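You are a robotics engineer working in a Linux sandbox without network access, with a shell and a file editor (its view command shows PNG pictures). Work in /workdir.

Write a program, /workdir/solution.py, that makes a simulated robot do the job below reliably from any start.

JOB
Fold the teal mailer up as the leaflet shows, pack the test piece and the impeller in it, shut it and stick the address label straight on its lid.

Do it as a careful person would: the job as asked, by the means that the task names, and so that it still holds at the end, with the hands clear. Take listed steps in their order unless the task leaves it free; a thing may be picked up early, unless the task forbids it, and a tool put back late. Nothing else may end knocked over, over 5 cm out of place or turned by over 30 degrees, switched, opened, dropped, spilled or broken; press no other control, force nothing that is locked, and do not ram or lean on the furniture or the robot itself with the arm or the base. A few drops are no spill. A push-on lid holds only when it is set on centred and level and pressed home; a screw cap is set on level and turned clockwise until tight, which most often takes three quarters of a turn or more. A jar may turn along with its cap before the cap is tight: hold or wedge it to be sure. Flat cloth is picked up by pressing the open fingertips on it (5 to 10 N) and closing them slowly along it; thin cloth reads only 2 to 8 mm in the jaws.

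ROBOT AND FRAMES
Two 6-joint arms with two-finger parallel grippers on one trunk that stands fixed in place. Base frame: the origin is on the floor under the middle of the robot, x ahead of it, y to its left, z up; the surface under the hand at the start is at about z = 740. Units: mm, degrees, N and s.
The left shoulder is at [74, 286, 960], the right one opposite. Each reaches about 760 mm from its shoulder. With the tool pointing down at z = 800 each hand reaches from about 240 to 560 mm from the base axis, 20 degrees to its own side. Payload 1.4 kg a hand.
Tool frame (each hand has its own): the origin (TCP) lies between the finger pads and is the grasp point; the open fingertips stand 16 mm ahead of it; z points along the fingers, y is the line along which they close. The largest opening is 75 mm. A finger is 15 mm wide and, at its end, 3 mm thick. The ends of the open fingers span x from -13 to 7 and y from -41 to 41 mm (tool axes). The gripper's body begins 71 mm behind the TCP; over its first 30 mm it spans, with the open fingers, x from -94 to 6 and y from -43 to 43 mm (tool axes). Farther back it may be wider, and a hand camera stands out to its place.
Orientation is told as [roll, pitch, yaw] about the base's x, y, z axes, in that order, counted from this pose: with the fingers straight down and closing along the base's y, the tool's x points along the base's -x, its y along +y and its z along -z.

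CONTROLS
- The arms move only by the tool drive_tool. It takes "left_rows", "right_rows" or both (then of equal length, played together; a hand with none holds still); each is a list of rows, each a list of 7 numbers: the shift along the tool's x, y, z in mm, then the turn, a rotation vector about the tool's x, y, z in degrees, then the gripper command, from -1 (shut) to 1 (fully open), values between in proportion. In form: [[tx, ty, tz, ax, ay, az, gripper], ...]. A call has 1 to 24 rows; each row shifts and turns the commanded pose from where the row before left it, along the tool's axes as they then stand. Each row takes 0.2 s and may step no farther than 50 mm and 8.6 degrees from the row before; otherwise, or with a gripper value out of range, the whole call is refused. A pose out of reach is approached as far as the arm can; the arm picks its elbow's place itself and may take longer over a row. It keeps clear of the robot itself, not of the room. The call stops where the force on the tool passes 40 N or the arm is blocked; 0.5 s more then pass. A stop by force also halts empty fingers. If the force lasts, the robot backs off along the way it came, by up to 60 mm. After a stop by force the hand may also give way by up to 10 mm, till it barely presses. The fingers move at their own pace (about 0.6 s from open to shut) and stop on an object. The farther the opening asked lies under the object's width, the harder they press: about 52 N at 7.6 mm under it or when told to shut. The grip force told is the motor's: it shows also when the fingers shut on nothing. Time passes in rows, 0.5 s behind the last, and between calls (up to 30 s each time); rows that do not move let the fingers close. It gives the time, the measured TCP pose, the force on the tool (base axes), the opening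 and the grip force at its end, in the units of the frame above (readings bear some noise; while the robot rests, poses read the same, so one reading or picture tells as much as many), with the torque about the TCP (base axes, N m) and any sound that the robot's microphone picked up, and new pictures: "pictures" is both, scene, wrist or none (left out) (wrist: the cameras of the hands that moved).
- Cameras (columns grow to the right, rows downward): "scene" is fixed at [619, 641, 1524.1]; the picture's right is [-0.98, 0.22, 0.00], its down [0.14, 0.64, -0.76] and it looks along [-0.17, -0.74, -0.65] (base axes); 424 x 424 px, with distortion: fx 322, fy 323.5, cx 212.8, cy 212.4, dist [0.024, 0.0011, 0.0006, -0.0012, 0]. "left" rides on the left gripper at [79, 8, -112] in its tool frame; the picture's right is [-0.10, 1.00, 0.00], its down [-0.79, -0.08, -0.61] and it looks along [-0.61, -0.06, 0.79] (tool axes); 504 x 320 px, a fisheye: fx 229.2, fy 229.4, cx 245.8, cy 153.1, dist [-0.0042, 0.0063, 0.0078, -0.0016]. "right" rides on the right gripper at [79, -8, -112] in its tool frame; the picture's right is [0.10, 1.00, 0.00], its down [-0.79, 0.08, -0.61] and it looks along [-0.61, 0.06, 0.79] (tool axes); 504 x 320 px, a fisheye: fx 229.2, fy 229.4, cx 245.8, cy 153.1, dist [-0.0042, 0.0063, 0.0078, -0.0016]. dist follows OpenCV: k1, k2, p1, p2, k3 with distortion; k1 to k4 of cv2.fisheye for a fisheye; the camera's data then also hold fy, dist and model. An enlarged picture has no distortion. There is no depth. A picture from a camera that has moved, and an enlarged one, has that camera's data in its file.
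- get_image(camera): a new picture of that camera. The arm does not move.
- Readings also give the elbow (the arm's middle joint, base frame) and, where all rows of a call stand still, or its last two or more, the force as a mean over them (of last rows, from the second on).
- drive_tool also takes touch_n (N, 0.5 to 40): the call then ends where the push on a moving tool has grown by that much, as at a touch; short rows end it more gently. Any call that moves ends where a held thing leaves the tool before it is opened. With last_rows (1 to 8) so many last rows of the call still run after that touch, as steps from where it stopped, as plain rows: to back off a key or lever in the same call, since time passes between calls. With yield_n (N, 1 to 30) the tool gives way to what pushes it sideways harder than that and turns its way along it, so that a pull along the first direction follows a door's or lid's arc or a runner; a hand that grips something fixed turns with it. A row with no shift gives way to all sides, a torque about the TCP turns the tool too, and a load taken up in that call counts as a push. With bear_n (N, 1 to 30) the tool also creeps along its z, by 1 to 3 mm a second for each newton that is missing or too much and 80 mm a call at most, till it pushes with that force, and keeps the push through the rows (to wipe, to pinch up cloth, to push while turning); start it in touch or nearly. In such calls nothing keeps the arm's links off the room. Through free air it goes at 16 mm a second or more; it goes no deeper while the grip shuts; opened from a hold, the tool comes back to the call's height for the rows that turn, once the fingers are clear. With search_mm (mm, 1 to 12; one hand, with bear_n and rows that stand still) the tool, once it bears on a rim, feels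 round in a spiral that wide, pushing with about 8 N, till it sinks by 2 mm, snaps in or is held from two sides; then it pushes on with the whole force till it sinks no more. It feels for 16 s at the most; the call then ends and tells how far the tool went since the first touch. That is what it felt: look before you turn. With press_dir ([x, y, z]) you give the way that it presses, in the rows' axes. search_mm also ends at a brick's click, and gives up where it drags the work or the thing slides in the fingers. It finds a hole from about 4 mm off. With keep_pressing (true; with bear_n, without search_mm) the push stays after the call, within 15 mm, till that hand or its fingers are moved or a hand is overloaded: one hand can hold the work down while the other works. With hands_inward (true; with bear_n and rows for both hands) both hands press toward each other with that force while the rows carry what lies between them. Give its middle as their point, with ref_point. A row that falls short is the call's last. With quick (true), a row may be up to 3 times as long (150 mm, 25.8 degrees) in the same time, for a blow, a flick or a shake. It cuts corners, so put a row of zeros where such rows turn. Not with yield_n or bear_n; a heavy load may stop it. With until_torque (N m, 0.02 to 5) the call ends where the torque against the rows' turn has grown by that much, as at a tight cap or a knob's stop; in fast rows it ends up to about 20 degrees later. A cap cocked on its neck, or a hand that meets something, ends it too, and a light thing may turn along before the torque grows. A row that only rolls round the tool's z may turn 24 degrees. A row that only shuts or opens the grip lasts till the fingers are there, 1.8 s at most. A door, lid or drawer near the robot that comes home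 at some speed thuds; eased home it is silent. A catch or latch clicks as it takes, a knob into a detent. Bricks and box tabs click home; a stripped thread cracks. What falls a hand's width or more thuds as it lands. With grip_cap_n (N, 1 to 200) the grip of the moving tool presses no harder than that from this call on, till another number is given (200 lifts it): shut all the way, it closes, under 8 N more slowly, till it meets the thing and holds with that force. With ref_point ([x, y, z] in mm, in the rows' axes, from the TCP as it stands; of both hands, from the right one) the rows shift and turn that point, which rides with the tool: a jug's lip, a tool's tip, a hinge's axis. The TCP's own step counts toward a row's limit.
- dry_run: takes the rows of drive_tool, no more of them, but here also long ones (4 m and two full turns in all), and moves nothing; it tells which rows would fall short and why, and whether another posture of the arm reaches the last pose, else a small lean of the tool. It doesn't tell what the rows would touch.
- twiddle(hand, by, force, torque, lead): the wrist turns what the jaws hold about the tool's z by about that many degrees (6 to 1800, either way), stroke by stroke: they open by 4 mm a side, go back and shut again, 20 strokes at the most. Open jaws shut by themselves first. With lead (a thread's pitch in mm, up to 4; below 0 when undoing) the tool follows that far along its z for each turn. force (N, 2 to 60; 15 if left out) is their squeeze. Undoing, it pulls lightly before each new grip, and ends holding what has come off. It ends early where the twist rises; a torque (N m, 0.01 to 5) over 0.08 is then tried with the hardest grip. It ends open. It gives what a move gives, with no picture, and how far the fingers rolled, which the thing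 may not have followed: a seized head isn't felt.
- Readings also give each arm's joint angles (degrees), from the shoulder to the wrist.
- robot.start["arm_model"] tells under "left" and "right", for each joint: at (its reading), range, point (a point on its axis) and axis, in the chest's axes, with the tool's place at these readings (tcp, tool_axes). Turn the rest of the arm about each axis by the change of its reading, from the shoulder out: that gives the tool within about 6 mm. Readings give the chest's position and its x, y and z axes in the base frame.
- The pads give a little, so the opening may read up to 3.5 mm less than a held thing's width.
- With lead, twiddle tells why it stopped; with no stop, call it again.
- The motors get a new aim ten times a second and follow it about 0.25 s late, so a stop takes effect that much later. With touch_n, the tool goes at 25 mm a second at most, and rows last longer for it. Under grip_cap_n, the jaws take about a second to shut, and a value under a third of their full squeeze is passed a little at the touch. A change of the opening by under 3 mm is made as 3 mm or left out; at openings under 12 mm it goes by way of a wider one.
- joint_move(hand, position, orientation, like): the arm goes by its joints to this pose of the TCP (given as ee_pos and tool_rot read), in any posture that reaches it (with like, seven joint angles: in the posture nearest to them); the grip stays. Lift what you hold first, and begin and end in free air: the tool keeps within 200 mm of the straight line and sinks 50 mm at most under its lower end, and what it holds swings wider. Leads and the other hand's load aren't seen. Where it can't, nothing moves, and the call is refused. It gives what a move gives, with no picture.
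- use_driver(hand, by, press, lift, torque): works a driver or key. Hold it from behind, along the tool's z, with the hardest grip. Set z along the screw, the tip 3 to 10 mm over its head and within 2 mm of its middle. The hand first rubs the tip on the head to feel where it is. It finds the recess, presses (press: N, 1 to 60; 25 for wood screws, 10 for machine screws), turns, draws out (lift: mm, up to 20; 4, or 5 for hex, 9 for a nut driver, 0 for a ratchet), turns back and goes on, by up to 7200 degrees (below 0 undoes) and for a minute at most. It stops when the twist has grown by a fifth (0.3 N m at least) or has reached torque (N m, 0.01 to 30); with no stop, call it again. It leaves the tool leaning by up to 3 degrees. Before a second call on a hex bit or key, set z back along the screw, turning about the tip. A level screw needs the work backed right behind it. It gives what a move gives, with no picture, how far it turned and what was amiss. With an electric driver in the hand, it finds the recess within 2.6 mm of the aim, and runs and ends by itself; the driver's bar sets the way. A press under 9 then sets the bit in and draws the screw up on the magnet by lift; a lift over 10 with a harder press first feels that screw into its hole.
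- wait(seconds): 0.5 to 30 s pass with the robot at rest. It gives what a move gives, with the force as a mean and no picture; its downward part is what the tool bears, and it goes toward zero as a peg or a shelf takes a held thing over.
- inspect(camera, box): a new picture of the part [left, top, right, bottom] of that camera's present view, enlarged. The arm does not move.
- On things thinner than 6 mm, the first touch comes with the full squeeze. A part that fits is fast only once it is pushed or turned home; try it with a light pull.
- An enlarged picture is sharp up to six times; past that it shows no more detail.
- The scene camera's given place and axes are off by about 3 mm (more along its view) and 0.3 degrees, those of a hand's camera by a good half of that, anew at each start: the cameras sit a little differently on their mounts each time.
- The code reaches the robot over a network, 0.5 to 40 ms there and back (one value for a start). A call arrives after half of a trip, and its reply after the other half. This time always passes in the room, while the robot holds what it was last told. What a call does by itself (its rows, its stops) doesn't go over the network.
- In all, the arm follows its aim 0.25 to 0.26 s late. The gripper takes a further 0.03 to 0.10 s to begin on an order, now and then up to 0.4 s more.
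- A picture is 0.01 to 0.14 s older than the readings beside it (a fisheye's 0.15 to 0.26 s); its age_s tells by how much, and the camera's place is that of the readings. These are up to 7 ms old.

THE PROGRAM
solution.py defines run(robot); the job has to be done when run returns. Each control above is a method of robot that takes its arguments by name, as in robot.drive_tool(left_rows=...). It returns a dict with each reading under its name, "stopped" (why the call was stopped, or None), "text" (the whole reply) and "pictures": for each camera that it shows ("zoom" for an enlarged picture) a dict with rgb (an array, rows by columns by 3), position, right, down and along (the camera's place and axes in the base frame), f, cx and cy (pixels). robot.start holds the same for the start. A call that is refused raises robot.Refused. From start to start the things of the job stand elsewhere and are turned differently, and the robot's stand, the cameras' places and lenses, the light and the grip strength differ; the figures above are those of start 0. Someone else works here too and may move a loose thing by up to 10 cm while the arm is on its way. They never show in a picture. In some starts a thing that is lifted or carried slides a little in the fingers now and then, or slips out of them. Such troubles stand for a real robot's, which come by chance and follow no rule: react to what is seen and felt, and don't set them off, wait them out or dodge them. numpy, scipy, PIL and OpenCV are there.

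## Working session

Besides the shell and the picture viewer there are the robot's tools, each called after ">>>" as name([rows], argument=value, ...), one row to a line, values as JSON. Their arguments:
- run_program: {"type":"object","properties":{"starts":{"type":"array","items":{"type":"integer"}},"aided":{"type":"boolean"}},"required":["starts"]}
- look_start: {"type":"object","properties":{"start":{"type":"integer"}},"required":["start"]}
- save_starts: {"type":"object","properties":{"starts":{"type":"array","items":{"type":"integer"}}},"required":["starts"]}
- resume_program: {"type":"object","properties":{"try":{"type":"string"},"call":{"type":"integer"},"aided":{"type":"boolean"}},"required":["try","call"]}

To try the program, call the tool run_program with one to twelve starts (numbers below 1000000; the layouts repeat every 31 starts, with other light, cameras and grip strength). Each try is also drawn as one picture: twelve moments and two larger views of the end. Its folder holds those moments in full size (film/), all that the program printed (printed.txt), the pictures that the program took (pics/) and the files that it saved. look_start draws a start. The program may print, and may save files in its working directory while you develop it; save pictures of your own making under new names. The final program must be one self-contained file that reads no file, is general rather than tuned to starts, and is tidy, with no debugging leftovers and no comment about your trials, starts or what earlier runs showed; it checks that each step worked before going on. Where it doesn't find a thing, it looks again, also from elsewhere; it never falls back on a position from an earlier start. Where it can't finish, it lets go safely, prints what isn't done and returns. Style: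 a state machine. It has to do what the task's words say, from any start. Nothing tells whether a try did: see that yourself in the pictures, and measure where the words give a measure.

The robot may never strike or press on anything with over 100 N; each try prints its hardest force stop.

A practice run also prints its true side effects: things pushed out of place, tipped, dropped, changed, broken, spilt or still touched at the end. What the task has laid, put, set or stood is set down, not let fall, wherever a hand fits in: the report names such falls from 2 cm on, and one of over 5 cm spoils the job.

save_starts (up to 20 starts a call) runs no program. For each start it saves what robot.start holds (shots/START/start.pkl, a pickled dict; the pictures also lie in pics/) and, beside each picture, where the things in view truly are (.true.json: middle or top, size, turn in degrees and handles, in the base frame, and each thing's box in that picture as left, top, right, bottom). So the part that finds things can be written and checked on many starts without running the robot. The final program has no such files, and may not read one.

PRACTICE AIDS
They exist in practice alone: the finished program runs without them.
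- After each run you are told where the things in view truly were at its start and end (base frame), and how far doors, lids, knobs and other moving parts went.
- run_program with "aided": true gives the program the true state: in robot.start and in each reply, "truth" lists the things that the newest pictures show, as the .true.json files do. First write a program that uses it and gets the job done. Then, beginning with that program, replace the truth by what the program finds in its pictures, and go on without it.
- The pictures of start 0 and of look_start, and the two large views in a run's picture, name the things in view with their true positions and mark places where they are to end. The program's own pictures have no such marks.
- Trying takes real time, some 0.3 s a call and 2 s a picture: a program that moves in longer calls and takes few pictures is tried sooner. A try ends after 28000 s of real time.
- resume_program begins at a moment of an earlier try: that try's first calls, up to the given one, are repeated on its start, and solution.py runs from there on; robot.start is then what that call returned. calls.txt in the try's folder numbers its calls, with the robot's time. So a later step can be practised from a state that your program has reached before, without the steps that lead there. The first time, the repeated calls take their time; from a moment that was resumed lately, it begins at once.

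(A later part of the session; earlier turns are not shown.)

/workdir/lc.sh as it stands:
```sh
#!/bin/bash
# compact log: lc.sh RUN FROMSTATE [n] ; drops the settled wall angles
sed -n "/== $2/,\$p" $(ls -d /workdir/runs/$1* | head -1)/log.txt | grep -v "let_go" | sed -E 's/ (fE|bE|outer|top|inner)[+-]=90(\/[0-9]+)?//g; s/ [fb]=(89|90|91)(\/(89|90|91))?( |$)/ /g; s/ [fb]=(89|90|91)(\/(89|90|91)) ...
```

```bash
cd /workdir && W=170 ./lc.sh 101_start101 clasp 62 | grep -v "^reconsider"
```

```text
== clasp
fit [69, 70] seen 0.93 box 422,63,-92 err 0.6,-1.0,0.2 f=85/84 b=76/77 bE+=-32/-25
pull_upright:1646 l tip [-91. 26.2 45.1] err [-2. -1.3 0.9] push [0.3 0.3 -0.3] gap 2.0
pull_upright:1646 r tip [39.9 -55.2 32.5] err [1.9 1.3 3. ] push [-1. -1. -12.2] gap 2.0
pull_upright:1648 l tip [-89.6 16.5 36. ] err [-0.6 0.3 2.1] push [0.4 -1.2 -6.3] gap 2.0
pull_upright:1649 l tip [-88.3 -23.1 84.2] err [0.7 -1.7 2.9] push [-0.1 1.5 -2.1] gap 25.7
fit [71, 72] seen 0.86 box 422,64,-92 err 0.5,-2.4,0.4 lid=4/0 bE+=-32/-25
clasp:1661 l tip [-90. -2.8 16.1] err [-0. -1.5 0.3] push [0. 0.6 -0.9] gap 30.0
clasp:1662 l tip [-89.2 1.7 16.9] err [0.8 3.1 1.1] push [0.1 -0.1 -0.4] gap 3.0
clasp:1664 l tip [-89.5 1. 15.9] err [0.5 4. 1.9] push [-0. -2.6 -4.7] gap 3.0
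clasp:1665 l tip [-88.7 1.2 15.9] err [1.3 4.2 1.9] push [-0. -0.7 -4.6] gap 2.3
clasp:1667 r tip [75.7 -56.2 87.7] err [0.6 0.3 -1.2] push [0.2 -0.2 0.4] gap 30.0
end cpu 5 box 422,64,-92 err 0.5,-2.4,0.4 lid=4 bE+=-32
== fold_ears1
fit [73, 74] seen 0.93 box 422,64,-92 err 1.0,-1.1,0.5 bE+=-26
fold_ear:1617 r tip [47.2 53. 34.5] err [-2.6 12.2 12.7] push [-0.6 1.6 -0.3] gap 0.0
fold_ear:1619 r tip [100.1 -5.4 101.7] err [0.1 -1.1 -0.5] push [0.5 -0.4 0.8] gap 0.0
fold_ear:1617 r tip [51. -42.7 22. ] err [-2.6 -9.7 0.7] push [-1.1 -1.6 -0.9] gap 0.0
fold_ear:1619 r tip [134.3 -21.4 84.8] err [-0.1 0.2 -2.5] push [0.2 -0.2 -0.2] gap 0.0
fit [75, 76] seen 0.89 box 423,65,-91 err 1.5,-1.4,0.2 
end cpu 6 box 423,65,-91 err 1.5,-1.4,0.2 
== close_side1
fit [77, 78] seen 0.90 box 423,65,-91 err 1.3,-1.0,0.2 
raise_side:1685 l tip [-91.2 0.2 20.1] err [-3.3 3.2 2.9] push [1. 0. -0.6] gap 2.3
raise_side:1686 r tip [182.3 -1.2 100.2] err [0.8 -1.2 -0.5] push [-0.2 0.2 0.5] gap 0.0
raise_side:1692 r tip [95.9 -0.8 89.4] err [-3.4 -0.8 0. ] push [-0.3 -0.5 0.2] gap 0.0
raise_side:1692 l tip [-89.8 -1.5 16.5] err [0.2 1.5 2.5] push [1.9 0.3 -9.4] gap 2.3
fit [79, 80] seen 0.65 box 422,66,-90 err 2.3,-2.2,0.2 b=88 top+=5/5 inner+=4/4 outer-=0/7
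rather [18540, 8131]
roll:1711 r tip [92.1 -1.2 92.8] err [-4.9 -1.2 2.8] push [-0.1 -0.2 -0.2] gap 47.9
STOP stopped in row 18 (right hand): the held thing left the tool; the commanded pose is now th
regain play
roll:1712 r tip [95.1 -9.9 10. ] err [-0.9 -5.2 -4. ] push [0.3 0.4 -4.3] gap 18.5
roll:1712 l tip [-88.7 -0.2 16. ] err [1.3 2.8 2. ] push [-0.2 -0.4 -8.2] gap 2.3
roll:1719 r tip [89.9 -9.8 9.6] err [-0.1 -5.8 -4.4] push [0.1 0.6 0.2] gap 8.2
roll:1720 r tip [89.9 -9.8 9.6] err [-0.1 -5.8 -4.4] push [0.2 0.5 0.4] gap 8.9
roll:1724 r tip [88.8 -10. 10.1] err [-1.2 -6.7 -2. ] push [0.3 5.1 -11.6] gap 8.9
roll:1724 r tip [88.5 -4.7 5.1] err [-1.5 -2.6 -4.3] push [0.4 6.9 -17. ] gap 9.2
roll:1725 r tip [91. -35.9 86.3] err [1. -1.9 -1.9] push [-0.1 0.2 0.1] gap 30.4
fit [81, 82] seen 0.68 box 424,66,-89 err 1.8,-0.3,0.1 top+=80 inner+=100 outer-=0/6
rather [-1270]
roll:1709 r tip [102.3 -4.5 43.1] err [-5.7 -4.5 -0.9] push [-0.5 -0.3 0.7] gap 47.9
roll:1712 r tip [96.6 -16.3 4.3] err [0.6 -11.7 -9.7] push [0.5 0.8 -3.2] gap 20.5
roll:1712 l tip [-89. 1.5 16.1] err [1. 4.5 2.1] push [0.1 -0. -9.1] gap 2.3
roll:1719 r tip [90.6 -14.7 3.9] err [0.6 -10.7 -10.1] push [0.5 0.8 2. ] gap 8.6
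roll:1720 r tip [90.6 -14.6 4. ] err [0.6 -10.6 -10. ] push [0.5 0.8 1.9] gap 8.6
roll:1725 r tip [90.6 -33.1 83.7] err [0.6 0.9 -4.4] push [0.1 -0.7 1.7] gap 29.4
fit [83, 84] seen 0.69 box 425,67,-89 err 1.2,-0.8,-0.1 top+=80 inner+=100/66 outer-=0/6
rather [-1280]
roll:1709 r tip [102.8 -4.2 45.3] err [-5.2 -4.2 1.3] push [-1. -0.2 0.5] gap 47.9
roll:1712 r tip [100.4 -17.8 4. ] err [4.4 -13.1 -10. ] push [0.3 0.5 -1.7] gap 19.8
roll:1712 l tip [-89.7 1.3 16. ] err [0.3 4.3 2. ] push [0.3 0.2 -9.6] gap 2.3
roll:1719 r tip [90.7 -15.8 4.9] err [0.7 -11.8 -9.1] push [0.5 1. 1.7] gap 8.2
roll:1720 r tip [90.8 -15.7 5. ] err [0.8 -11.7 -9. ] push [0.5 1. 1.7] gap 8.9
roll:1725 r tip [89.3 -37.1 84.3] err [-0.7 -3.1 -3.8] push [0.1 0.4 -0.1] gap 29.7
fit [85, 86] seen 0.69 box 425,67,-89 err 1.3,0.2,-0.4 top+=80 inner+=100 outer-=0/6
rather [-1225]
roll:1709 r tip [100.8 -3.6 44.4] err [-7.2 -3.6 0.4] push [1.3 -1.4 1.9] gap 48.5
roll:1712 r tip [103.2 -15.4 4.1] err [7.2 -10.7 -9.9] push [-0.1 0.1 -2. ] gap 19.8
```

```bash
cd /workdir; ls; wc -l fin/*.py; cat fin/j_sides.py
```

```text
__pycache__
cal1.pkl
cal1.py
cal2.py
cal3.py
colT.npy
colfit.py
colfit2.py
colfit3.py
colfit4.py
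colx.npy
dev_tail.py
dv
dv.py
e1.py
fake.py
fin
fin_bak_0
fk.py
fka.sh
flex.pkl
flexfit.py
flexfit2.py
flexrows.pkl
geo.py
gp.py
id.py
lab31.py
lab32.py
lab33.py
lab34.py
lab35.py
lab36.py
labels.pkl
lc.sh
ld.py
lg.sh
mk.py
mk.sh
mont.py
outl.py
pics
plan.py
pm.py
probe_all.pkl
rect.py
runs
scan1.py
sh.py
shots
solution.py
src
start0
sub.py
tab.py
   219 fin/a_geo.py
   115 fin/b_card.py
   177 fin/c_vis.py
    85 fin/c_x_find.py
   341 fin/d_mot.py
    84 fin/e_cal.py
   347 fin/h_job.py
   131 fin/i_crease.py
   284 fin/j_sides.py
   158 fin/k_lid.py
   150 fin/l_label.py
    64 fin/y_run.py
  2155 total
# ------------------------------------------------- the job: ears and sides

# For each ear: its end of the floor, and rows of its angle with the tool's heading, pitch and roll there.
EARS = {'back ear': (1, [(10, 76, 27, 92), (60, 54, 28, 105), (90, 38, 33, 135), (105, 38, 38, 165),
                         (120, 44, 44, 195), (135, 52, 49, 222), (165, 48, 50, 238)]),
        'front ear': (-1, [(-15, 72, 30, 95), (15, 64, 31, 95), (75, 62, 33, 105), (105, 66, 37, 158),
                           (135, 86, 38, 167), (154, 98, 39, 168)])}
WINGS = {side: 'wing' + sign for side, sign in SIGN.items()}


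def wall_grip(m, angle, down=0, torque=0):
    """The right hand holding the front wall at that angle, leaning away from the left side."""
    (c, s), (cl, sl) = cs(angle), cs(32)
    up = np.array([0, -c, s])
    return Way(m.point(*[38, -56.5, 1.5] + 28 * up), m.axes @ frame(-sl * EX - cl * up, cl * EX - sl * up),
               force=-down * EZ, torque=-torque * m.axes[:, 0])


def astride(m, side, pitch, lean):
    """Tool axes that point inward at pitch and lean toward the lid, with the jaws across that side's crease."""
    (c, s), (cl, sl) = cs(pitch), cs(lean)
    inward = np.array([-side * c, 0, -s])
    return m.axes @ frame(cl * inward + sl * EY, sl * inward - cl * EY)


def tilted(m, side, tilt, up=0):
    """The mailer standing on its crease at that side, with the other side lifted."""
    return m.but(roll=side * tilt, z=TABLE + 93.3 * cs(tilt)[1] + up)


def side_grip(m, side, down=0, outward=0):
    """A hand holding the ear tips or the finished wall at that side."""
    return Way(m.point(side * 90, -3, 14), astride(m, side, 90, 25), force=m.axes @ [-side * outward, 0, -down])


def side_wall(side, *angles):
    return {panel + SIGN[side]: angle for panel, angle in zip(('outer', 'top', 'inner'), angles)}


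def side_rests(side):
    """The shapes in which a side that is not locked comes to rest."""
    return [side_wall(side, *angles) for angles in ((0, 0, 0), (22, 0, 0), (50, 5, 4), (50, 55, 62), (90, 80, 100))]


def rests(panel, *angles):
    return [{panel: angle} for angle in angles]


def ear_rests(side):
    return [rests(ear + SIGN[side], -30, 0, 45, 90) for ear in EARS]


class Folding(Creasing):
    """Turns the ears in and rolls the side walls over them; locked holds the sides that have clicked home."""

    locked = ()

    def rethink(self):
        """With both hands free, find out how the mailer lies and how far its panels have sprung back."""
        for hand in SIDE:
            self.aside(hand)
        target = self.mailer.point(0, 30, 40)
        views = [self.view('scene', target, 380)]
        views += [self.look(hand, target, -45 * SIDE[hand], 55, 380) for hand in SIDE]
        loose = [rests('back', 0, 25, 50, 70, 88), rests('front', 0, 15, 30, 50, 70, 90)] * (not self.locked)
        for side in set(HAND) - set(self.locked):
            loose += [side_rests(side), *ear_rests(side)]
        if not loose:
            self.suppose(**{wing: min(self.mailer[wing], 100) for wing in WINGS.values()})
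            loose = [[dict(lid=lid, flap=flap) for lid in (0, 20, 35, 54, 70, 90) for flap in (0, 16, 55, 100)],
                     *(rests(wing, 0, 50, 100) for wing in WINGS.values())]
        self.views, cost = views, overlap(self.mailer, views)
        for turns in ((0, 30, 60, 90, -30), (0,), (0,)):
            self.mailer = min((fit(self.mailer.but(yaw=self.mailer['yaw'] + turn), views, dict(x=40, y=40, yaw=15))[0]
                               for turn in turns), key=cost)
            self.reconsider(*loose)
        self.mailer, _, seen = fit(self.mailer, views, dict(PLACE, **{name: 8 for group in loose for name in group[0]}))
        if seen < 0.3:
            raise Snag('the mailer is not as it should be')

    def survey(self, side, **sigma):
        """Measure the mailer with the camera of the free hand at that side."""
        m = self.mailer
        self.face(HAND[side], m.point(20 * side, 10, 50), m['yaw'] + 90 + 50 * side, 45, 300)
        self.measure(dict(PLACE, **sigma), HAND[side], 'scene')

    def take(self):
        """The right hand stands the front wall up and moves the mailer to its place."""
        if self.locked:
            return 'hand_over',
        self.aside('left')
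        self.survey(1, front=8, back=6, lid=3, flap=3)
        m, goal = self.mailer, self.folding_place()
        way = wall_grip(m, m['front'])
        if m['front'] < 25 or self.clearance('right', way, ('mailer', 'table')) < 0:
            raise Snag('the front wall is out of reach')
        self.travel('right', way.back(85, 36))
        self.go({'right': [way.back(40), way, *way.jaws(0)]})
        self.holds_card('right', 'front wall')
        self.go({'right': [*(wall_grip(m, angle, 12, 0.0065 * (angle - m['front']))
                             for angle in np.linspace(m['front'], 84, 5)[1:]),
                           wall_grip(goal, 84, 3, 0.2), wall_grip(goal, 84, 12, 0.2)]})
        self.suppose(x=goal['x'], y=goal['y'], yaw=goal['yaw'], front=84)

    def fold_ear(self, side, ear):
        """Push an ear round with the shut fingers, so far that it springs back to square."""
        m, hand, name, (end, rows) = self.mailer, HAND[side], ear + SIGN[side], EARS[ear]
        angles, *aims = zip(*rows)

        def at(angle, load=1.0, radius=43):
            R, t = m.but(**{name: angle}).frames()[name]
            aim = m.aimed(side, *(np.interp(angle, angles, values) for values in aims))
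            return Way(R @ [side * (90 + radius), end * 76.5, -3.5] + t, aim,
                       force=load * crease_moment(angle, 58) * 850 / radius * R[:, 2])

        behind = at(min(m[name], 0) - 22 - 7 * end, radius=52)
        self.travel(hand, behind.back(42, 0))
        self.go({hand: [behind, *map(at, np.linspace(0, angles[-1], 12))]}, step=14, turn=7)
        self.wait(2)
        self.go({hand: [at(angles[-1] - 6).free(), at(angles[-1]).back(105)]})
        self.suppose(**{name: 90})

    def fold_ears(self, side):
        for _ in range(3):
            sigma = {ear + SIGN[side]: 10 for ear in EARS if self.mailer[ear + SIGN[side]] < 65}
            self.survey(side, front=5, back=5, lid=3, flap=3, **sigma)
            self.reconsider(side_rests(side), *ear_rests(side))
            ears = [ear for ear in EARS if self.mailer[ear + SIGN[side]] < 65]
            if not ears or self.mailer['outer' + SIGN[side]] > 35:
                return
            for ear in ears:
                self.fold_ear(side, ear)
        raise Snag(f'the {HAND[side]} ears do not stay in')

    def pull_upright(self):
        """The left hand pulls the back wall upright by its ear."""
        m = self.mailer

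        def at(angle, pull=0):
            turn = rot(EX, angle - 90)
            arm = turn @ [-89, -38.5, 34.5]
            return Way(m.point(*arm + [0, 56.5, 1.5]), m.axes @ turn @ m.axes.T @ astride(m, -1, 90, 41),
                       force=pull * m.axes @ unit(np.cross(EX, arm)))

        way = at(m['back'])
        self.travel('left', way.back(65, 34))
        self.go({'left': [way.back(20), way, *way.jaws(0)], 'right': [wall_grip(m, 90, 10, 0.23)]})
        self.holds_card('left', 'back ear')
        self.go({'left': [*(at(angle, 3) for angle in np.linspace(m['back'], 93, 5)[1:]), at(93, 5)]}, step=7)
        self.go({'left': [at(90), *at(90).jaws(26, 2), at(90).back(60)]})
        self.suppose(front=90)

    def clasp(self):
        """The left hand takes the tips of both left ears, which holds the front and the back wall up."""
        self.survey(-1, front=4, back=6, lid=3, flap=3)
        self.pull_upright()
        self.survey(-1, front=4, back=6, lid=3, flap=3)
        m = self.mailer
        way = side_grip(m, -1)
        first = way.free(m.axes @ [0, -0.73, -0.79] * (m['back'] - 91), 30)
        self.travel('left', first.back(90, 30))
        self.go({'left': [first.back(25), first]})
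        self.go({'left': first.jaws(0, 6)}, grip_cap_n=7)
        self.holds_card('left', 'pair of ears')
        self.go({'left': [way.but(force=m.axes @ [0, -0.3, -0.95] * pull) for pull in (3, 6)]}, step=4)
        self.go({'left': [*self.arms['left'].way.jaws(0), side_grip(m, -1, 5)]}, grip_cap_n=200)
        way = wall_grip(m, 90)
        self.go({'right': [way, *way.jaws(30, 2), way.back(70)]})
        self.suppose(back=90)

    def raise_side(self, side):
        """The holding hand tilts the mailer, so that a finger gets under the side and can stand it up."""
        m, hand, holder = self.mailer, HAND[side], HAND[-side]

        def at(angle, radius, pitch, tilt=0, under=3):
            (c, s), push = cs(angle), crease_moment(angle - tilt, 117) * 1000 / radius
            crease = tilted(m, -side, tilt).point(side * 93.3, 0, 1.5)
            return Way(crease + m.axes @ [side * (radius * c + under * s), 0, radius * s - under * c],
                       astride(m, side, pitch, 30), force=m.axes @ [-side * push * s, 0, push * c])

        def held(tilt, up):
            return side_grip(tilted(m, -side, tilt, up), -side)

        if m['outer' + SIGN[side]] < 35:
            self.travel(hand, at(24, 175, 30, 24, 10).free(gap=0))
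            self.go({holder: [side_grip(m, -side, 2), held(8, 2), held(24, 3)]})
            self.go({hand: [at(24, 150, 28, 24, 24), at(24, 98, 26, 24, 18)]}, step=25)
            path = [at(32, 95, 26, 22), at(42, 90, 26, 13), at(52, 86, 28, 4)]
            holding = [held(22, 3), held(13, 2), held(4, 1)]
        else:
            self.travel(hand, at(22, 170, 26).free(gap=0))
            path, holding = [at(28, 95, 26).free()], [side_grip(m, -side, 8)]
        self.go({hand: [*path, at(62, 85, 26), at(74, 85, 22), at(88, 88, 22)],
                 holder: [*holding, *(side_grip(m, -side, 8, pull) for pull in (0, 1, 2))]}, step=12)
        self.suppose(**side_wall(side, 88, 5, 4))

    def roll(self, side, again):
        """One finger keeps the outer wall up while the other turns the inner wall over and down."""
        m, hand, holder = self.mailer, HAND[side], HAND[-side]

        def at(pitch, gap, z, push, down, x=96, y=0, lean=30, upper=False):
            return Way(m.point(side * x, y, z), astride(m, side, pitch, lean), gap, m.axes @ [-side * push, 0, -down],
                       finger(astride(m, side, 22, 30), EZ if upper else -EZ, gap))

        def held(outward):
            return side_grip(m, -side, 8, outward)

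        if again:
            self.travel(hand, at(24, 48, 45, 0, 0, x=190))
            self.go({hand: [at(24, 48, 30, 0, 0, x=145), at(22, 48, 36, 2, 0, x=124), at(22, 48, 44, 3, 0, x=108)]}, step=12)
        else:
            self.go({hand: [at(22, gap, 90, 2, 0, x=97, upper=True) for gap in (12, 24, 36, 48, 48)]})
        self.go({hand: [at(22, 48, 47, 4, 0), at(35, 48, 46, 4.5, 1), at(60, 48, 44, 4, 2, y=-4),
                        at(90, 48, 40, 2, 3, y=-12, lean=26), at(90, 42, 36, 1, 4, y=-12, lean=24),
                        *(at(90, gap, z, 0, 5, y=-z / 3, lean=22) for gap, z in ((37, 30), (33, 21), (29, 14), (20, 14)))],
                 holder: [held(pull) for pull in (4, 4, 4, 2, 0)]}, turn=7)
        # A hard pinch scrapes the tabs over the floor to their slots; a lighter one slides down and takes them in.
        way = Way(m.point(side * 90, -4, 14), astride(m, side, 90, 22))
        along = way.R[:, 2]
        self.go({hand: way.jaws(11, 2) + way.jaws(0, 4)})
        self.go({hand: way.jaws(0)}, grip_cap_n=12)
        with contextlib.suppress(Snag):
            for depth, push in ((2, 12), (5, 19), (8, 25)):
                if 'click' not in self.heard and self.arms[hand].tip()[2] > TABLE + 6:
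                    self.go({hand: [way.but(depth * along, force=push * along)] * 2}, step=4)
        self.go({hand: [way, *way.jaws(30), way.back(80)]}, grip_cap_n=200)
        self.suppose(**side_wall(side, 90, 80, 100))

    def seat(self, side):
        """Press on the wall's top till its tabs click into the floor."""
        m, hand = self.mailer, HAND[side]
        way = max((Way(m.point(side * 88, 0, 66), m.aimed(side, *aim)) for aim in ((20, 75, 90), (40, 75, 270))),
                  key=self.arms[hand].ease)
        self.travel(hand, way.free(40 * EZ, 0))
        self.go({hand: [way.free(5 * EZ)]})
        with contextlib.suppress(Snag):
            for push in (8, 14, 20, 26):
                if 'click' not in self.heard and self.arms[hand].tip()[2] > way.tip[2] - 8:
                    self.go({hand: [way.but(force=push * unit(way.R[:, 2] - 0.5 * EZ))]})
        self.go({hand: [way, way.free(45 * EZ)]})

    def close_side(self, side):
        if side in self.locked:
            return
        self.heard, outer = '', 'outer' + SIGN[side]
        self.survey(side, front=3, back=4, lid=3, flap=3)
        self.reconsider(side_rests(side))
        again = self.mailer['top' + SIGN[side]] > 35
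        if not again:
            self.raise_side(side)
            self.measure(dict(x=4, y=4, yaw=2, back=3, **{outer: 4}), HAND[side], 'scene')
            if self.rather(side_wall(side, 10, 0, 0), side_wall(side, 15, 60, 10)):
                raise Snag('the side has not come up')
        try:
            for attempt in range(4):
                self.roll(side, again or attempt > 0)
                if 'click' not in self.heard:
                    self.survey(side, back=3, lid=3)
                    if not self.rather(side_wall(side, 50, 55, 62)):
                        self.seat(side)
                if 'click' in self.heard:
                    return
                self.suppose(**side_wall(side, 50, 55, 62))
        finally:
            if 'click' in self.heard:
                self.locked += side,
                self.suppose(**side_wall(side, 90, 90, 90))
        raise Snag(f'the {HAND[side]} wall does not click home')

    def hand_over(self):
        """The right hand takes the finished wall, and the left one lets go."""
        way = side_grip(self.mailer, 1)
        self.travel('right', way.back(90, 30))
        self.go({'right': [way.back(25), way, *way.jaws(0, 2), side_grip(self.mailer, 1, 6)]})
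        if not 4 < self.arms['right'].opening < 16:
            raise Snag('the right wall is not in the jaws')
        if self.holds('left'):
            self.release('left')

    def release(self, hand):
        way = self.arms[hand].way.free()
        self.go({hand: [way, *way.jaws(30, 2), way.back(85)]})
```

```bash
cd /workdir; cat fin/h_job.py; cat fin/y_run.py
```

```text
# ------------------------------------------------- the job: getting ready

PARTS = ('test piece', 'impeller')
PLACE = dict(x=8, y=8, yaw=4)
PRESS_SPOTS = [*itertools.product((-55, 0, 55), (-90, -20, 40, 100, 180, 255)), (-200, 0), (200, 0),
               *itertools.product((-115, 115), (-85, 0, 85, 180))]
SEARCH = {'left': [(420, 260), (290, 190), (560, 260), (420, 400), (420, 90), (280, 380), (600, 420), (600, 90),
                   (280, 20), (450, 540)],
          'right': [(400, -380), (280, -380), (520, -380), (420, -240), (400, -500), (280, -240), (560, -240)]}


class Preparing(Rig):
    """Calibrates, finds the things, and lays the flat mailer where both hands can work on it."""

    def __init__(self, robot):
        super().__init__(robot)
        self.last_seen, self.packed, self.edge, self.views = {}, set(), None, []

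    @property
    def mailer(self):
        return self.things['mailer']

    @mailer.setter
    def mailer(self, mailer):
        self.things['mailer'] = mailer

    def suppose(self, **state):
        self.mailer = self.mailer.but(**state)

    def aside(self, hand):
        """Take a hand to that resting place in which it hides less of the table from the scene camera."""
        arm, eye = self.arms[hand], self.scene['position']
        sights = np.array([unit([x, y, TABLE] - eye) for x in range(250, 651, 50) for y in range(-250, 301, 50)])

        def hidden(way):
            centres, radii = arm.balls(arm.joints(way), 0)
            return np.any(norm(np.cross(sights[:, None], centres - eye), axis=-1) < radii, 1).sum() // 8

        self.travel(hand, min((Way(np.array([x, y * SIDE[hand], z]), pointing(heading * SIDE[hand], 80, 180), 0)
                               for x, y, z, heading in ((320, 400, 970, 0), (200, 560, 940, 62))), key=hidden))

    def look(self, hand, target, heading, pitch, distance):
        self.face(hand, target, heading, pitch, distance)
        self.settle()
        return self.view(hand)

    def measure(self, sigma, *cameras, least=0.3):
        """Fit the mailer to new pictures; if it is not in place, it is looked for farther round."""
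        self.settle()
        self.views = views = [self.view(camera, self.mailer.point(0, 30, 40)) for camera in cameras]
        mailer, _, seen = fit(self.mailer, views, sigma)
        if seen < least + 0.2:
            moved = fit(self.mailer, views, dict(x=50, y=50, yaw=20))[0]
            mailer, _, seen = max((mailer, 0, seen), fit(moved, views, sigma), key=lambda result: result[2])
        if seen < least:
            raise Snag('the mailer is not as it should be')
        self.mailer = mailer

    def rather(self, *states):
        """Whether the last pictures agree better with one of those other states."""
        cost = overlap(self.mailer, self.views)
        return min(cost(self.mailer.but(**state)) for state in states) < cost(self.mailer)

    def reconsider(self, *groups):
        """Take from each group of states the one that agrees best with the last pictures, if it clearly does."""
        cost = overlap(self.mailer, self.views)
        for states in groups:
            best = min((self.mailer.but(**state) for state in states), key=cost)
            if cost(best) < cost(self.mailer) - 250:
                self.mailer = best

    def spot_blank(self):
        """Find the flat mailer, wherever it lies: with the scene camera, or else with that of a hand."""
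        for hand in SIDE:
            self.aside(hand)
        for camera, y in (('scene', 0), ('left', 80), ('right', -80), ('left', 240)):
            if camera == 'scene':
                view = self.view(camera)
            else:
                view = self.look(camera, np.array([450, y, TABLE]), -30 * SIDE[camera], 65, 470)
                self.aside(camera)
            blank, seen = find_blank(view)
            if seen > 0.65 and view.hidden[view.silhouette(blank) > 0].mean() < 0.55:
                return blank
        raise Snag('the flat mailer is not to be seen')

    def calibrate(self):
        self.things['feeder'] = Block((0, -900, 0), (900, -100, FEEDER_TOP))
        self.mailer, pictures = self.spot_blank(), {hand: [] for hand in SIDE}
        scene_view = self.view('scene', self.mailer.point(*BLANK_MIDDLE))
        for hand in SIDE:
            for way in calibration_ways(self, hand, self.mailer):
                with contextlib.suppress(Snag):
                    self.travel(hand, way)
                    self.settle()
                    pictures[hand].append((self.arms[hand].angles(), self.view(hand)))
            self.aside(hand)
        blank = self.spot_blank()
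        if max(norm(blank.point(0, y, 0) - self.mailer.point(0, y, 0)) for y in (-120, 280)) > 8:
            raise Snag('the mailer was moved')
        self.mailer, miss = calibrate(self, self.mailer, pictures, scene_view)
        if miss > 1.2:
            raise Snag('the pictures do not agree')
        self.spare = 20

    def seek(self, name, last=None):
        """Look at place after place; what is glimpsed counts once a close look finds it there again."""
        hand = 'right' if name == 'label' else 'left'
        finder = find_label if name == 'label' else functools.partial(find_part, name=name)
        for x, y, *_ in [last] * (last is not None) + SEARCH[hand]:
            with contextlib.suppress(Snag):
                found, sure = finder(self.look(hand, np.array([x, y, TABLE]), 0, 80, 350))
                for heading in (20, -20):
                    if sure < 0.3:
                        break
                    glimpsed = found
                    found, sure = finder(self.look(hand, glimpsed.origin, heading, 82, 235))
                    if sure > 0.5 and norm(found.origin - glimpsed.origin) < 15:
                        return found
        raise Snag(f'the {name} is not to be found')

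    def find_feeder(self, last=None):
        self.things['label'] = label = self.seek('label', last)
        self.things['feeder'] = Block((-61, -22, -75), (61, 96, 1), label.origin, label['yaw'])
        self.edge = max(label.point(x, y, 0)[1] for x in (-60, 60) for y in (-21, 95))

    def find_things(self):
        self.find_feeder()
        self.aside('right')
        for name in PARTS:
            self.part(name)

    def part(self, name):
        if name not in self.things:
            self.things[name] = self.seek(name, self.last_seen.get(name))
        return self.things[name]

    def creasing_place(self):
        return Mailer(x=415, y=np.clip(self.edge + 365, 110, 198), yaw=180)

    def folding_place(self):
        return Mailer(x=420, y=np.clip(self.edge + 325, 55, 182), yaw=-90)

    def packing_place(self):
        return Mailer(x=400, y=np.clip(self.edge + 265, 55, 122), yaw=-90)

    def turning_place(self):
        return np.array([465, max(self.edge + 300, 60), TABLE])

    def grips(self, name, pitches, rolls):
        """The ways in which the left hand can take a part, the best first."""
        part = self.part(name)
        headings = part.yaw + np.arange(0, 360, 90 if name == 'test piece' else 15)
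        rated = []
        for heading, pitch, roll in itertools.product(headings, pitches, rolls):
            way = Way(part.origin + 5 * EZ, pointing(heading, pitch, roll), 75)
            room = min(self.clearance('left', way, (name, 'mailer', 'table')), self.clearance('left', way.back(100, 75)) - 8)
            if room > 6:
                rated.append((min(room, 25) + 0.3 * min(self.arms['left'].ease(way), 30), way))
        return [way for _, way in sorted(rated, key=lambda entry: -entry[0])]

    def pick(self, name, way):
        """Take a part, if it still lies where it was seen."""
        arm = self.arms['left']
        self.travel('left', way.back(100, 75))
        self.last_seen[name] = self.things.pop(name).origin
        self.settle()
        part, sure = find_part(self.view('left'), name)
        if sure < 0.3 or norm(part.origin - self.last_seen[name]) > 22:
            raise Snag(f'the {name} is no longer there')
        self.go({'left': [way.back(25), way.back(8), way, *way.jaws(40), way.free(50 * EZ)]})
        if not 44 < arm.opening < 57:
            raise Snag(f'the {name} is not in the jaws')
        arm.load = np.array([[0, 0, 12, 30]])

    def put(self, name, approach, way, gap, retreat):
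        """Set the part in the left hand down."""
        arm = self.arms['left']
        self.travel('left', approach[0])
        if arm.opening > 44:
            self.go({'left': [*approach[1:], way.free(10 * EZ), way, way.but(force=-2 * EZ)]})
        if arm.opening < 44:
            raise Snag(f'the {name} has slipped out')
        arm.load = arm.load[:0]
        self.go({'left': [*way.jaws(gap), *retreat]})

    def in_the_way(self, place):
        return (norm(place - self.turning_place()) < 320 or place[1] < self.folding_place()['y'] + 300
                or place[0] < 545 and place[1] < self.creasing_place()['y'] + 330)

    def room_round(self, name, place):
        """The distance from a place on the table to the nearest thing but that part."""
        return min(thing.distance(place[None] + 10 * EZ)[0]
                   for other, thing in self.things.items() if other not in (name, 'table'))

    def parking_spot(self, name, pitch, roll):
        """A way point over bare table beyond the room that the folding needs, or None."""
        arm = self.arms['left']
        for x, y in sorted(itertools.product(range(370, 680, 30), range(350, 620, 30)),
                           key=lambda xy: xy[1] + 0.3 * abs(xy[0] - 560)):
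            spot, heading = np.array([x, y, TABLE]), bearing('left', (x, y))
            ways = [Way(spot + 5 * EZ, pointing(heading + turn, pitch, roll), 75) for turn in (0, 90, -90, 180)]
            ways = [way for way in ways if min(arm.ease(way), arm.ease(way.back(80)), arm.ease(way.free(50 * EZ))) > 6
                    and self.clearance('left', way, (name, 'mailer', 'table')) > 20]
            if (ways and not self.in_the_way(spot) and self.room_round(name, spot) > 75
                    and arm.ease(Way(spot + 40 * rot(EZ, heading) @ EX, pointing(heading, 62, 180))) > 6
                    and is_bare(self.look('left', spot, heading, 70, 280), spot)):
                return ways[0].free(), Part(spot, heading)

    def move_away(self, name):
        """Set a part down out of the way; tells whether it could be taken."""
        for pitch, roll in itertools.product((62, 76, 90, 50), (180, 0)):
            grips = self.grips(name, [pitch], [roll])
            spot = grips and self.parking_spot(name, pitch, roll)
            if spot:
                way, parked = spot
                self.pick(name, grips[0])
                self.put(name, [way.free(50 * EZ)], way, 75, [way.back(80)])
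                self.things[name] = parked
                return True

    def drag(self, name):
        """Draw a part that the jaws cannot get round into the open, under the fingertips."""
        place = self.part(name).origin
        goal = max((place + rot(EZ, heading) @ EX * 75 for heading in range(0, 360, 15)),
                   key=lambda spot: min(self.room_round(name, spot), 90) - 0.3 * norm(spot - [450, 350, TABLE]))
        for pitch, turn, roll in itertools.product((80, 62, 45, 38, 28, 100), (0, 40, -40, 80, -80), (180, 90, 270)):
            start, end = (Way(spot + 18 * EZ, pointing(bearing('left', place) + turn, pitch, roll), 0)
                          for spot in (place, goal))
            if min(self.clearance('left', way.free(up * EZ, 0), (name, 'easel'))
                   for way in (start, end) for up in (0, 45)) > 5:
                self.travel('left', start.free(45 * EZ, 0))
                self.last_seen[name] = goal
                del self.things[name]
                self.go({'left': [*(start.but(force=-push * EZ) for push in np.linspace(0, 4, 7)),
                                  end.but(force=2 * unit(goal - place) - 4 * EZ), end, end.free(45 * EZ)]}, step=7)
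                return
        raise Snag(f'the {name} cannot be reached')

    def park(self):
        """Leave the loose parts out of the way, and where the left hand can take them for packing."""
        loose = [name for name in PARTS if name not in self.packed]
        for _ in range(6):
            amiss = [name for name in loose if self.in_the_way(self.part(name).origin) or not self.grips(name, [62], [180])]
            if not amiss:
                return
            if not any(map(self.move_away, amiss)):
                self.drag(amiss[0])
        raise Snag('the parts cannot be moved out of the way')

    def slides(self, goal):
        """Rows of places along which the flat mailer may be slid next, the most useful first."""
        blank, middle = self.mailer, self.mailer.point(*BLANK_MIDDLE)
        turn = wrap(goal['yaw'] - blank['yaw'])
        moves = [(goal.point(*BLANK_MIDDLE) - middle, turn)] * int(abs(turn) < 40)
        moves += [(self.turning_place() - middle, np.clip(turn, -most, most)) for most in (80, 50, 25, 0)]
        moves += [(rot(EZ, heading) @ EX * 70, 0) for heading in (90, 60, 120, 30, 150)]
        things = [thing for name, thing in self.things.items() if name in ('easel', 'feeder', *PARTS)]
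        for (shift, turn), share in itertools.product(moves, (1, 0.5)):
            places = []
            for part in np.linspace(0, share, 7):
                yaw = blank['yaw'] + part * turn
                x, y, _ = middle + part * shift - rot(EZ, yaw) @ BLANK_MIDDLE
                places.append(blank.but(x=x, y=y, yaw=yaw))
            room = np.array([[thing.distance(rim_points(place, EZ * 2000)).min() for thing in things] for place in places])
            if norm(shift) + 3 * abs(turn) > 14 and np.all(room >= np.minimum(room[0] - 1, 25)):
                yield places

    def pressing(self, places):
        """Way points for the fingertips of both hands that lead the flat mailer along those places, or None."""
        options = {hand: [] for hand in SIDE}
        for (hand, arm), spot in itertools.product(self.arms.items(), PRESS_SPOTS):
            tips = np.array([place.point(*spot, 3) for place in places])
            outward = np.diff(tips, axis=0) @ rot(EZ, bearing(hand, tips[3])) @ EX
            # A leaning fingertip digs in when it is pushed forward.
            for R in [pointing(10 * SIDE[hand], 89, 180), pointing(bearing(hand, tips[3]), 68, 180)][:1 + (outward.max() < 2)]:
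                ways = [Way(tip, R, 0) for tip in tips]
                if all(way.tip[0] > 325 and min(arm.ease(way), arm.ease(way.free(35 * EZ))) > 8 and arm.joints(way)[2] > 42
                       and self.clearance(hand, way, ('mailer', 'table', OTHER[hand])) > 15 for way in ways[::2]):
                    options[hand].append(ways)
                    break
        pairs = [(min(norm(a.tip - b.tip) for a, b in zip(*pair)), dict(zip(SIDE, pair)))
                 for pair in itertools.product(*options.values())]
        for span, stroke in sorted(pairs, key=lambda pair: abs(pair[0] - 300)):
            if span > 160 and all(self.apart(left=a, right=b) > 25 for a, b in zip(*stroke.values())):
                return stroke

    def gather(self, ways):
        """Bring both hands to their way points, in whichever order leaves them a free way."""
        if self.apart(left=ways['left'], right=self.arms['right'].way) < 35:
            self.aside('right')
        try:
            for hand in SIDE:
                self.travel(hand, ways[hand])
        except Snag:
            self.aside('left')
            for hand in reversed(SIDE):
                self.travel(hand, ways[hand])

    def lay_out(self):
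        """Slide and turn the flat mailer under the fingertips till its front wall is at the left hand."""
        if self.mailer['back'] > 30:
            return
        goal = self.creasing_place()
        for _ in range(12):
            self.face('left', self.mailer.point(*BLANK_MIDDLE), -40, 75, 340)
            try:
                self.measure(dict(x=20, y=20, yaw=10), 'left', 'scene', least=0.65)
            except Snag:
                self.mailer = self.spot_blank()
                continue
            if norm(self.mailer.origin - goal.origin) < 16 and abs(wrap(self.mailer['yaw'] - goal['yaw'])) < 6:
                return
            places, stroke = next((found for places in self.slides(goal) for found in [(places, self.pressing(places))]
                                   if found[1]), (None, None))
            if not stroke:
                break
            self.gather({hand: ways[0].free(35 * EZ, 0) for hand, ways in stroke.items()})
            paths = {}
            for hand, ways in stroke.items():
                moves = np.gradient([way.tip for way in ways], axis=0)
                pulls = 3.5 * moves / np.maximum(norm(moves, axis=1, keepdims=True), 4) - 5 * EZ
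                paths[hand] = [ways[0].free(6 * EZ), ways[0], ways[0].but(force=-5 * EZ),
                               *(way.but(force=pull) for way, pull in zip(ways, pulls)),
                               ways[-1].but(force=-5 * EZ), ways[-1], ways[-1].free(35 * EZ)]
            self.go(paths, step=12)
            self.mailer = places[-1]
        raise Snag('the flat mailer cannot be brought to its place')

    def let_go(self, *hands):
        """Ease off, set down what is carried, open the jaws and draw those hands back."""
        for hand, arm in zip(hands, map(self.arms.get, hands)):
            here = Way(*arm.pose(), at=NOUGHT)
            with contextlib.suppress(Snag):
                if len(arm.load) and arm.opening > 44:
                    here = here.free(EZ * min(TABLE + 22 - here.p[2], 0))
                    self.go({hand: [here]}, touch_n=12)
            arm.load, here = arm.load[:0], Way(*arm.pose(), at=NOUGHT)
            with contextlib.suppress(Snag):
                self.go({hand: [here, *here.jaws(min(arm.opening + 22, 75))]}, grip_cap_n=200)
        for hand, arm in zip(hands, map(self.arms.get, hands)):
            for way in (arm.way.back(70), arm.way.back(35), arm.way.free(50 * EZ), arm.way.free(40 * (EX + EZ))):
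                with contextlib.suppress(Snag):
                    self.go({hand: [way]})
                    break


# ------------------------------------------------------- the state machine

# After a snag both hands let go and the state is tried again, or its fallback once the mailer has been looked over.
# A holder that still has the mailer may keep it; then the work goes on from retry.
Step = collections.namedtuple('Step', 'aim fallback holder retry', defaults=[None] * 3)

STATES = {
    ('calibrate',): Step('calibrate on the flat mailer'),
    ('find_things',): Step('find the parts and the label'),
    ('park',): Step('move the parts out of the way'),
    ('lay_out',): Step('lay the flat mailer out'),
    ('take_front',): Step('take the front wall', ('lay_out',)),
    ('crease_back',): Step('fold the back wall up', ('take_front',), 'left'),
    ('bring_round',): Step('fold the front wall up', ('take_front',)),
    ('take',): Step('hold the front wall upright', ('take',)),
    ('fold_ears', -1): Step('turn the left ears in', ('take',), 'right'),
    ('clasp',): Step('hold the left ears', ('take',), 'right', ('fold_ears', -1)),
    ('fold_ears', 1): Step('turn the right ears in', ('take',), 'left'),
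    ('close_side', 1): Step('roll the right wall', ('take',), 'left', ('fold_ears', 1)),
    ('hand_over',): Step('hold the right wall', ('hand_over',)),
    ('close_side', -1): Step('roll the left wall', ('hand_over',), 'right'),
    ('bring_near',): Step('bring the mailer near', ('hand_over',)),
    ('pack', 'test piece'): Step('pack the test piece'),
    ('pack', 'impeller'): Step('pack the impeller'),
    ('fold_wings',): Step('turn the wings in', ('fold_wings',)),
    ('fold_flap',): Step('turn the flap in', ('fold_wings',), 'right'),
    ('shut',): Step('shut the lid', ('fold_wings',)),
    ('turn',): Step('turn the mailer', ('turn',)),
    ('peel',): Step('peel the label off'),
    ('aim_label',): Step('bring the label over the lid', ('peel',)),
    ('stick',): Step('lay the label on the lid', ('smooth',)),
    ('smooth',): Step('press the label on straight'),
}


def machine(job, state):
    order, snags, unsure = list(STATES), collections.Counter(), False
    following = dict(zip(order, order[1:]))
    while state and snags[state] < 6:
        step, ways = STATES[state], {hand: arm.way for hand, arm in job.arms.items()}
        try:
            if unsure:
                job.rethink()
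                unsure = False
            state = getattr(job, state[0])(*state[1:]) or following.get(state)
        except (Snag, ValueError, ArithmeticError, cv2.error) as snag:
            print(f'Trying to {step.aim}: {snag}')
            snags[state] += 1
            if step.holder and snags[state] % 2 and job.holds(step.holder):
                job.let_go(OTHER[step.holder])
                with contextlib.suppress(Snag):
                    job.go({step.holder: [ways[step.holder].but()]})
                state = step.retry or state
            else:
                job.let_go(*SIDE)
                if snags[state] < 6:
                    state, unsure = step.fallback or state, bool(step.fallback)
    job.finish()
    if state:
        print('Not done:', ', '.join(STATES[left].aim for left in order[order.index(state):]))


def run(robot):
    machine(Job(robot), ('calibrate',))
```

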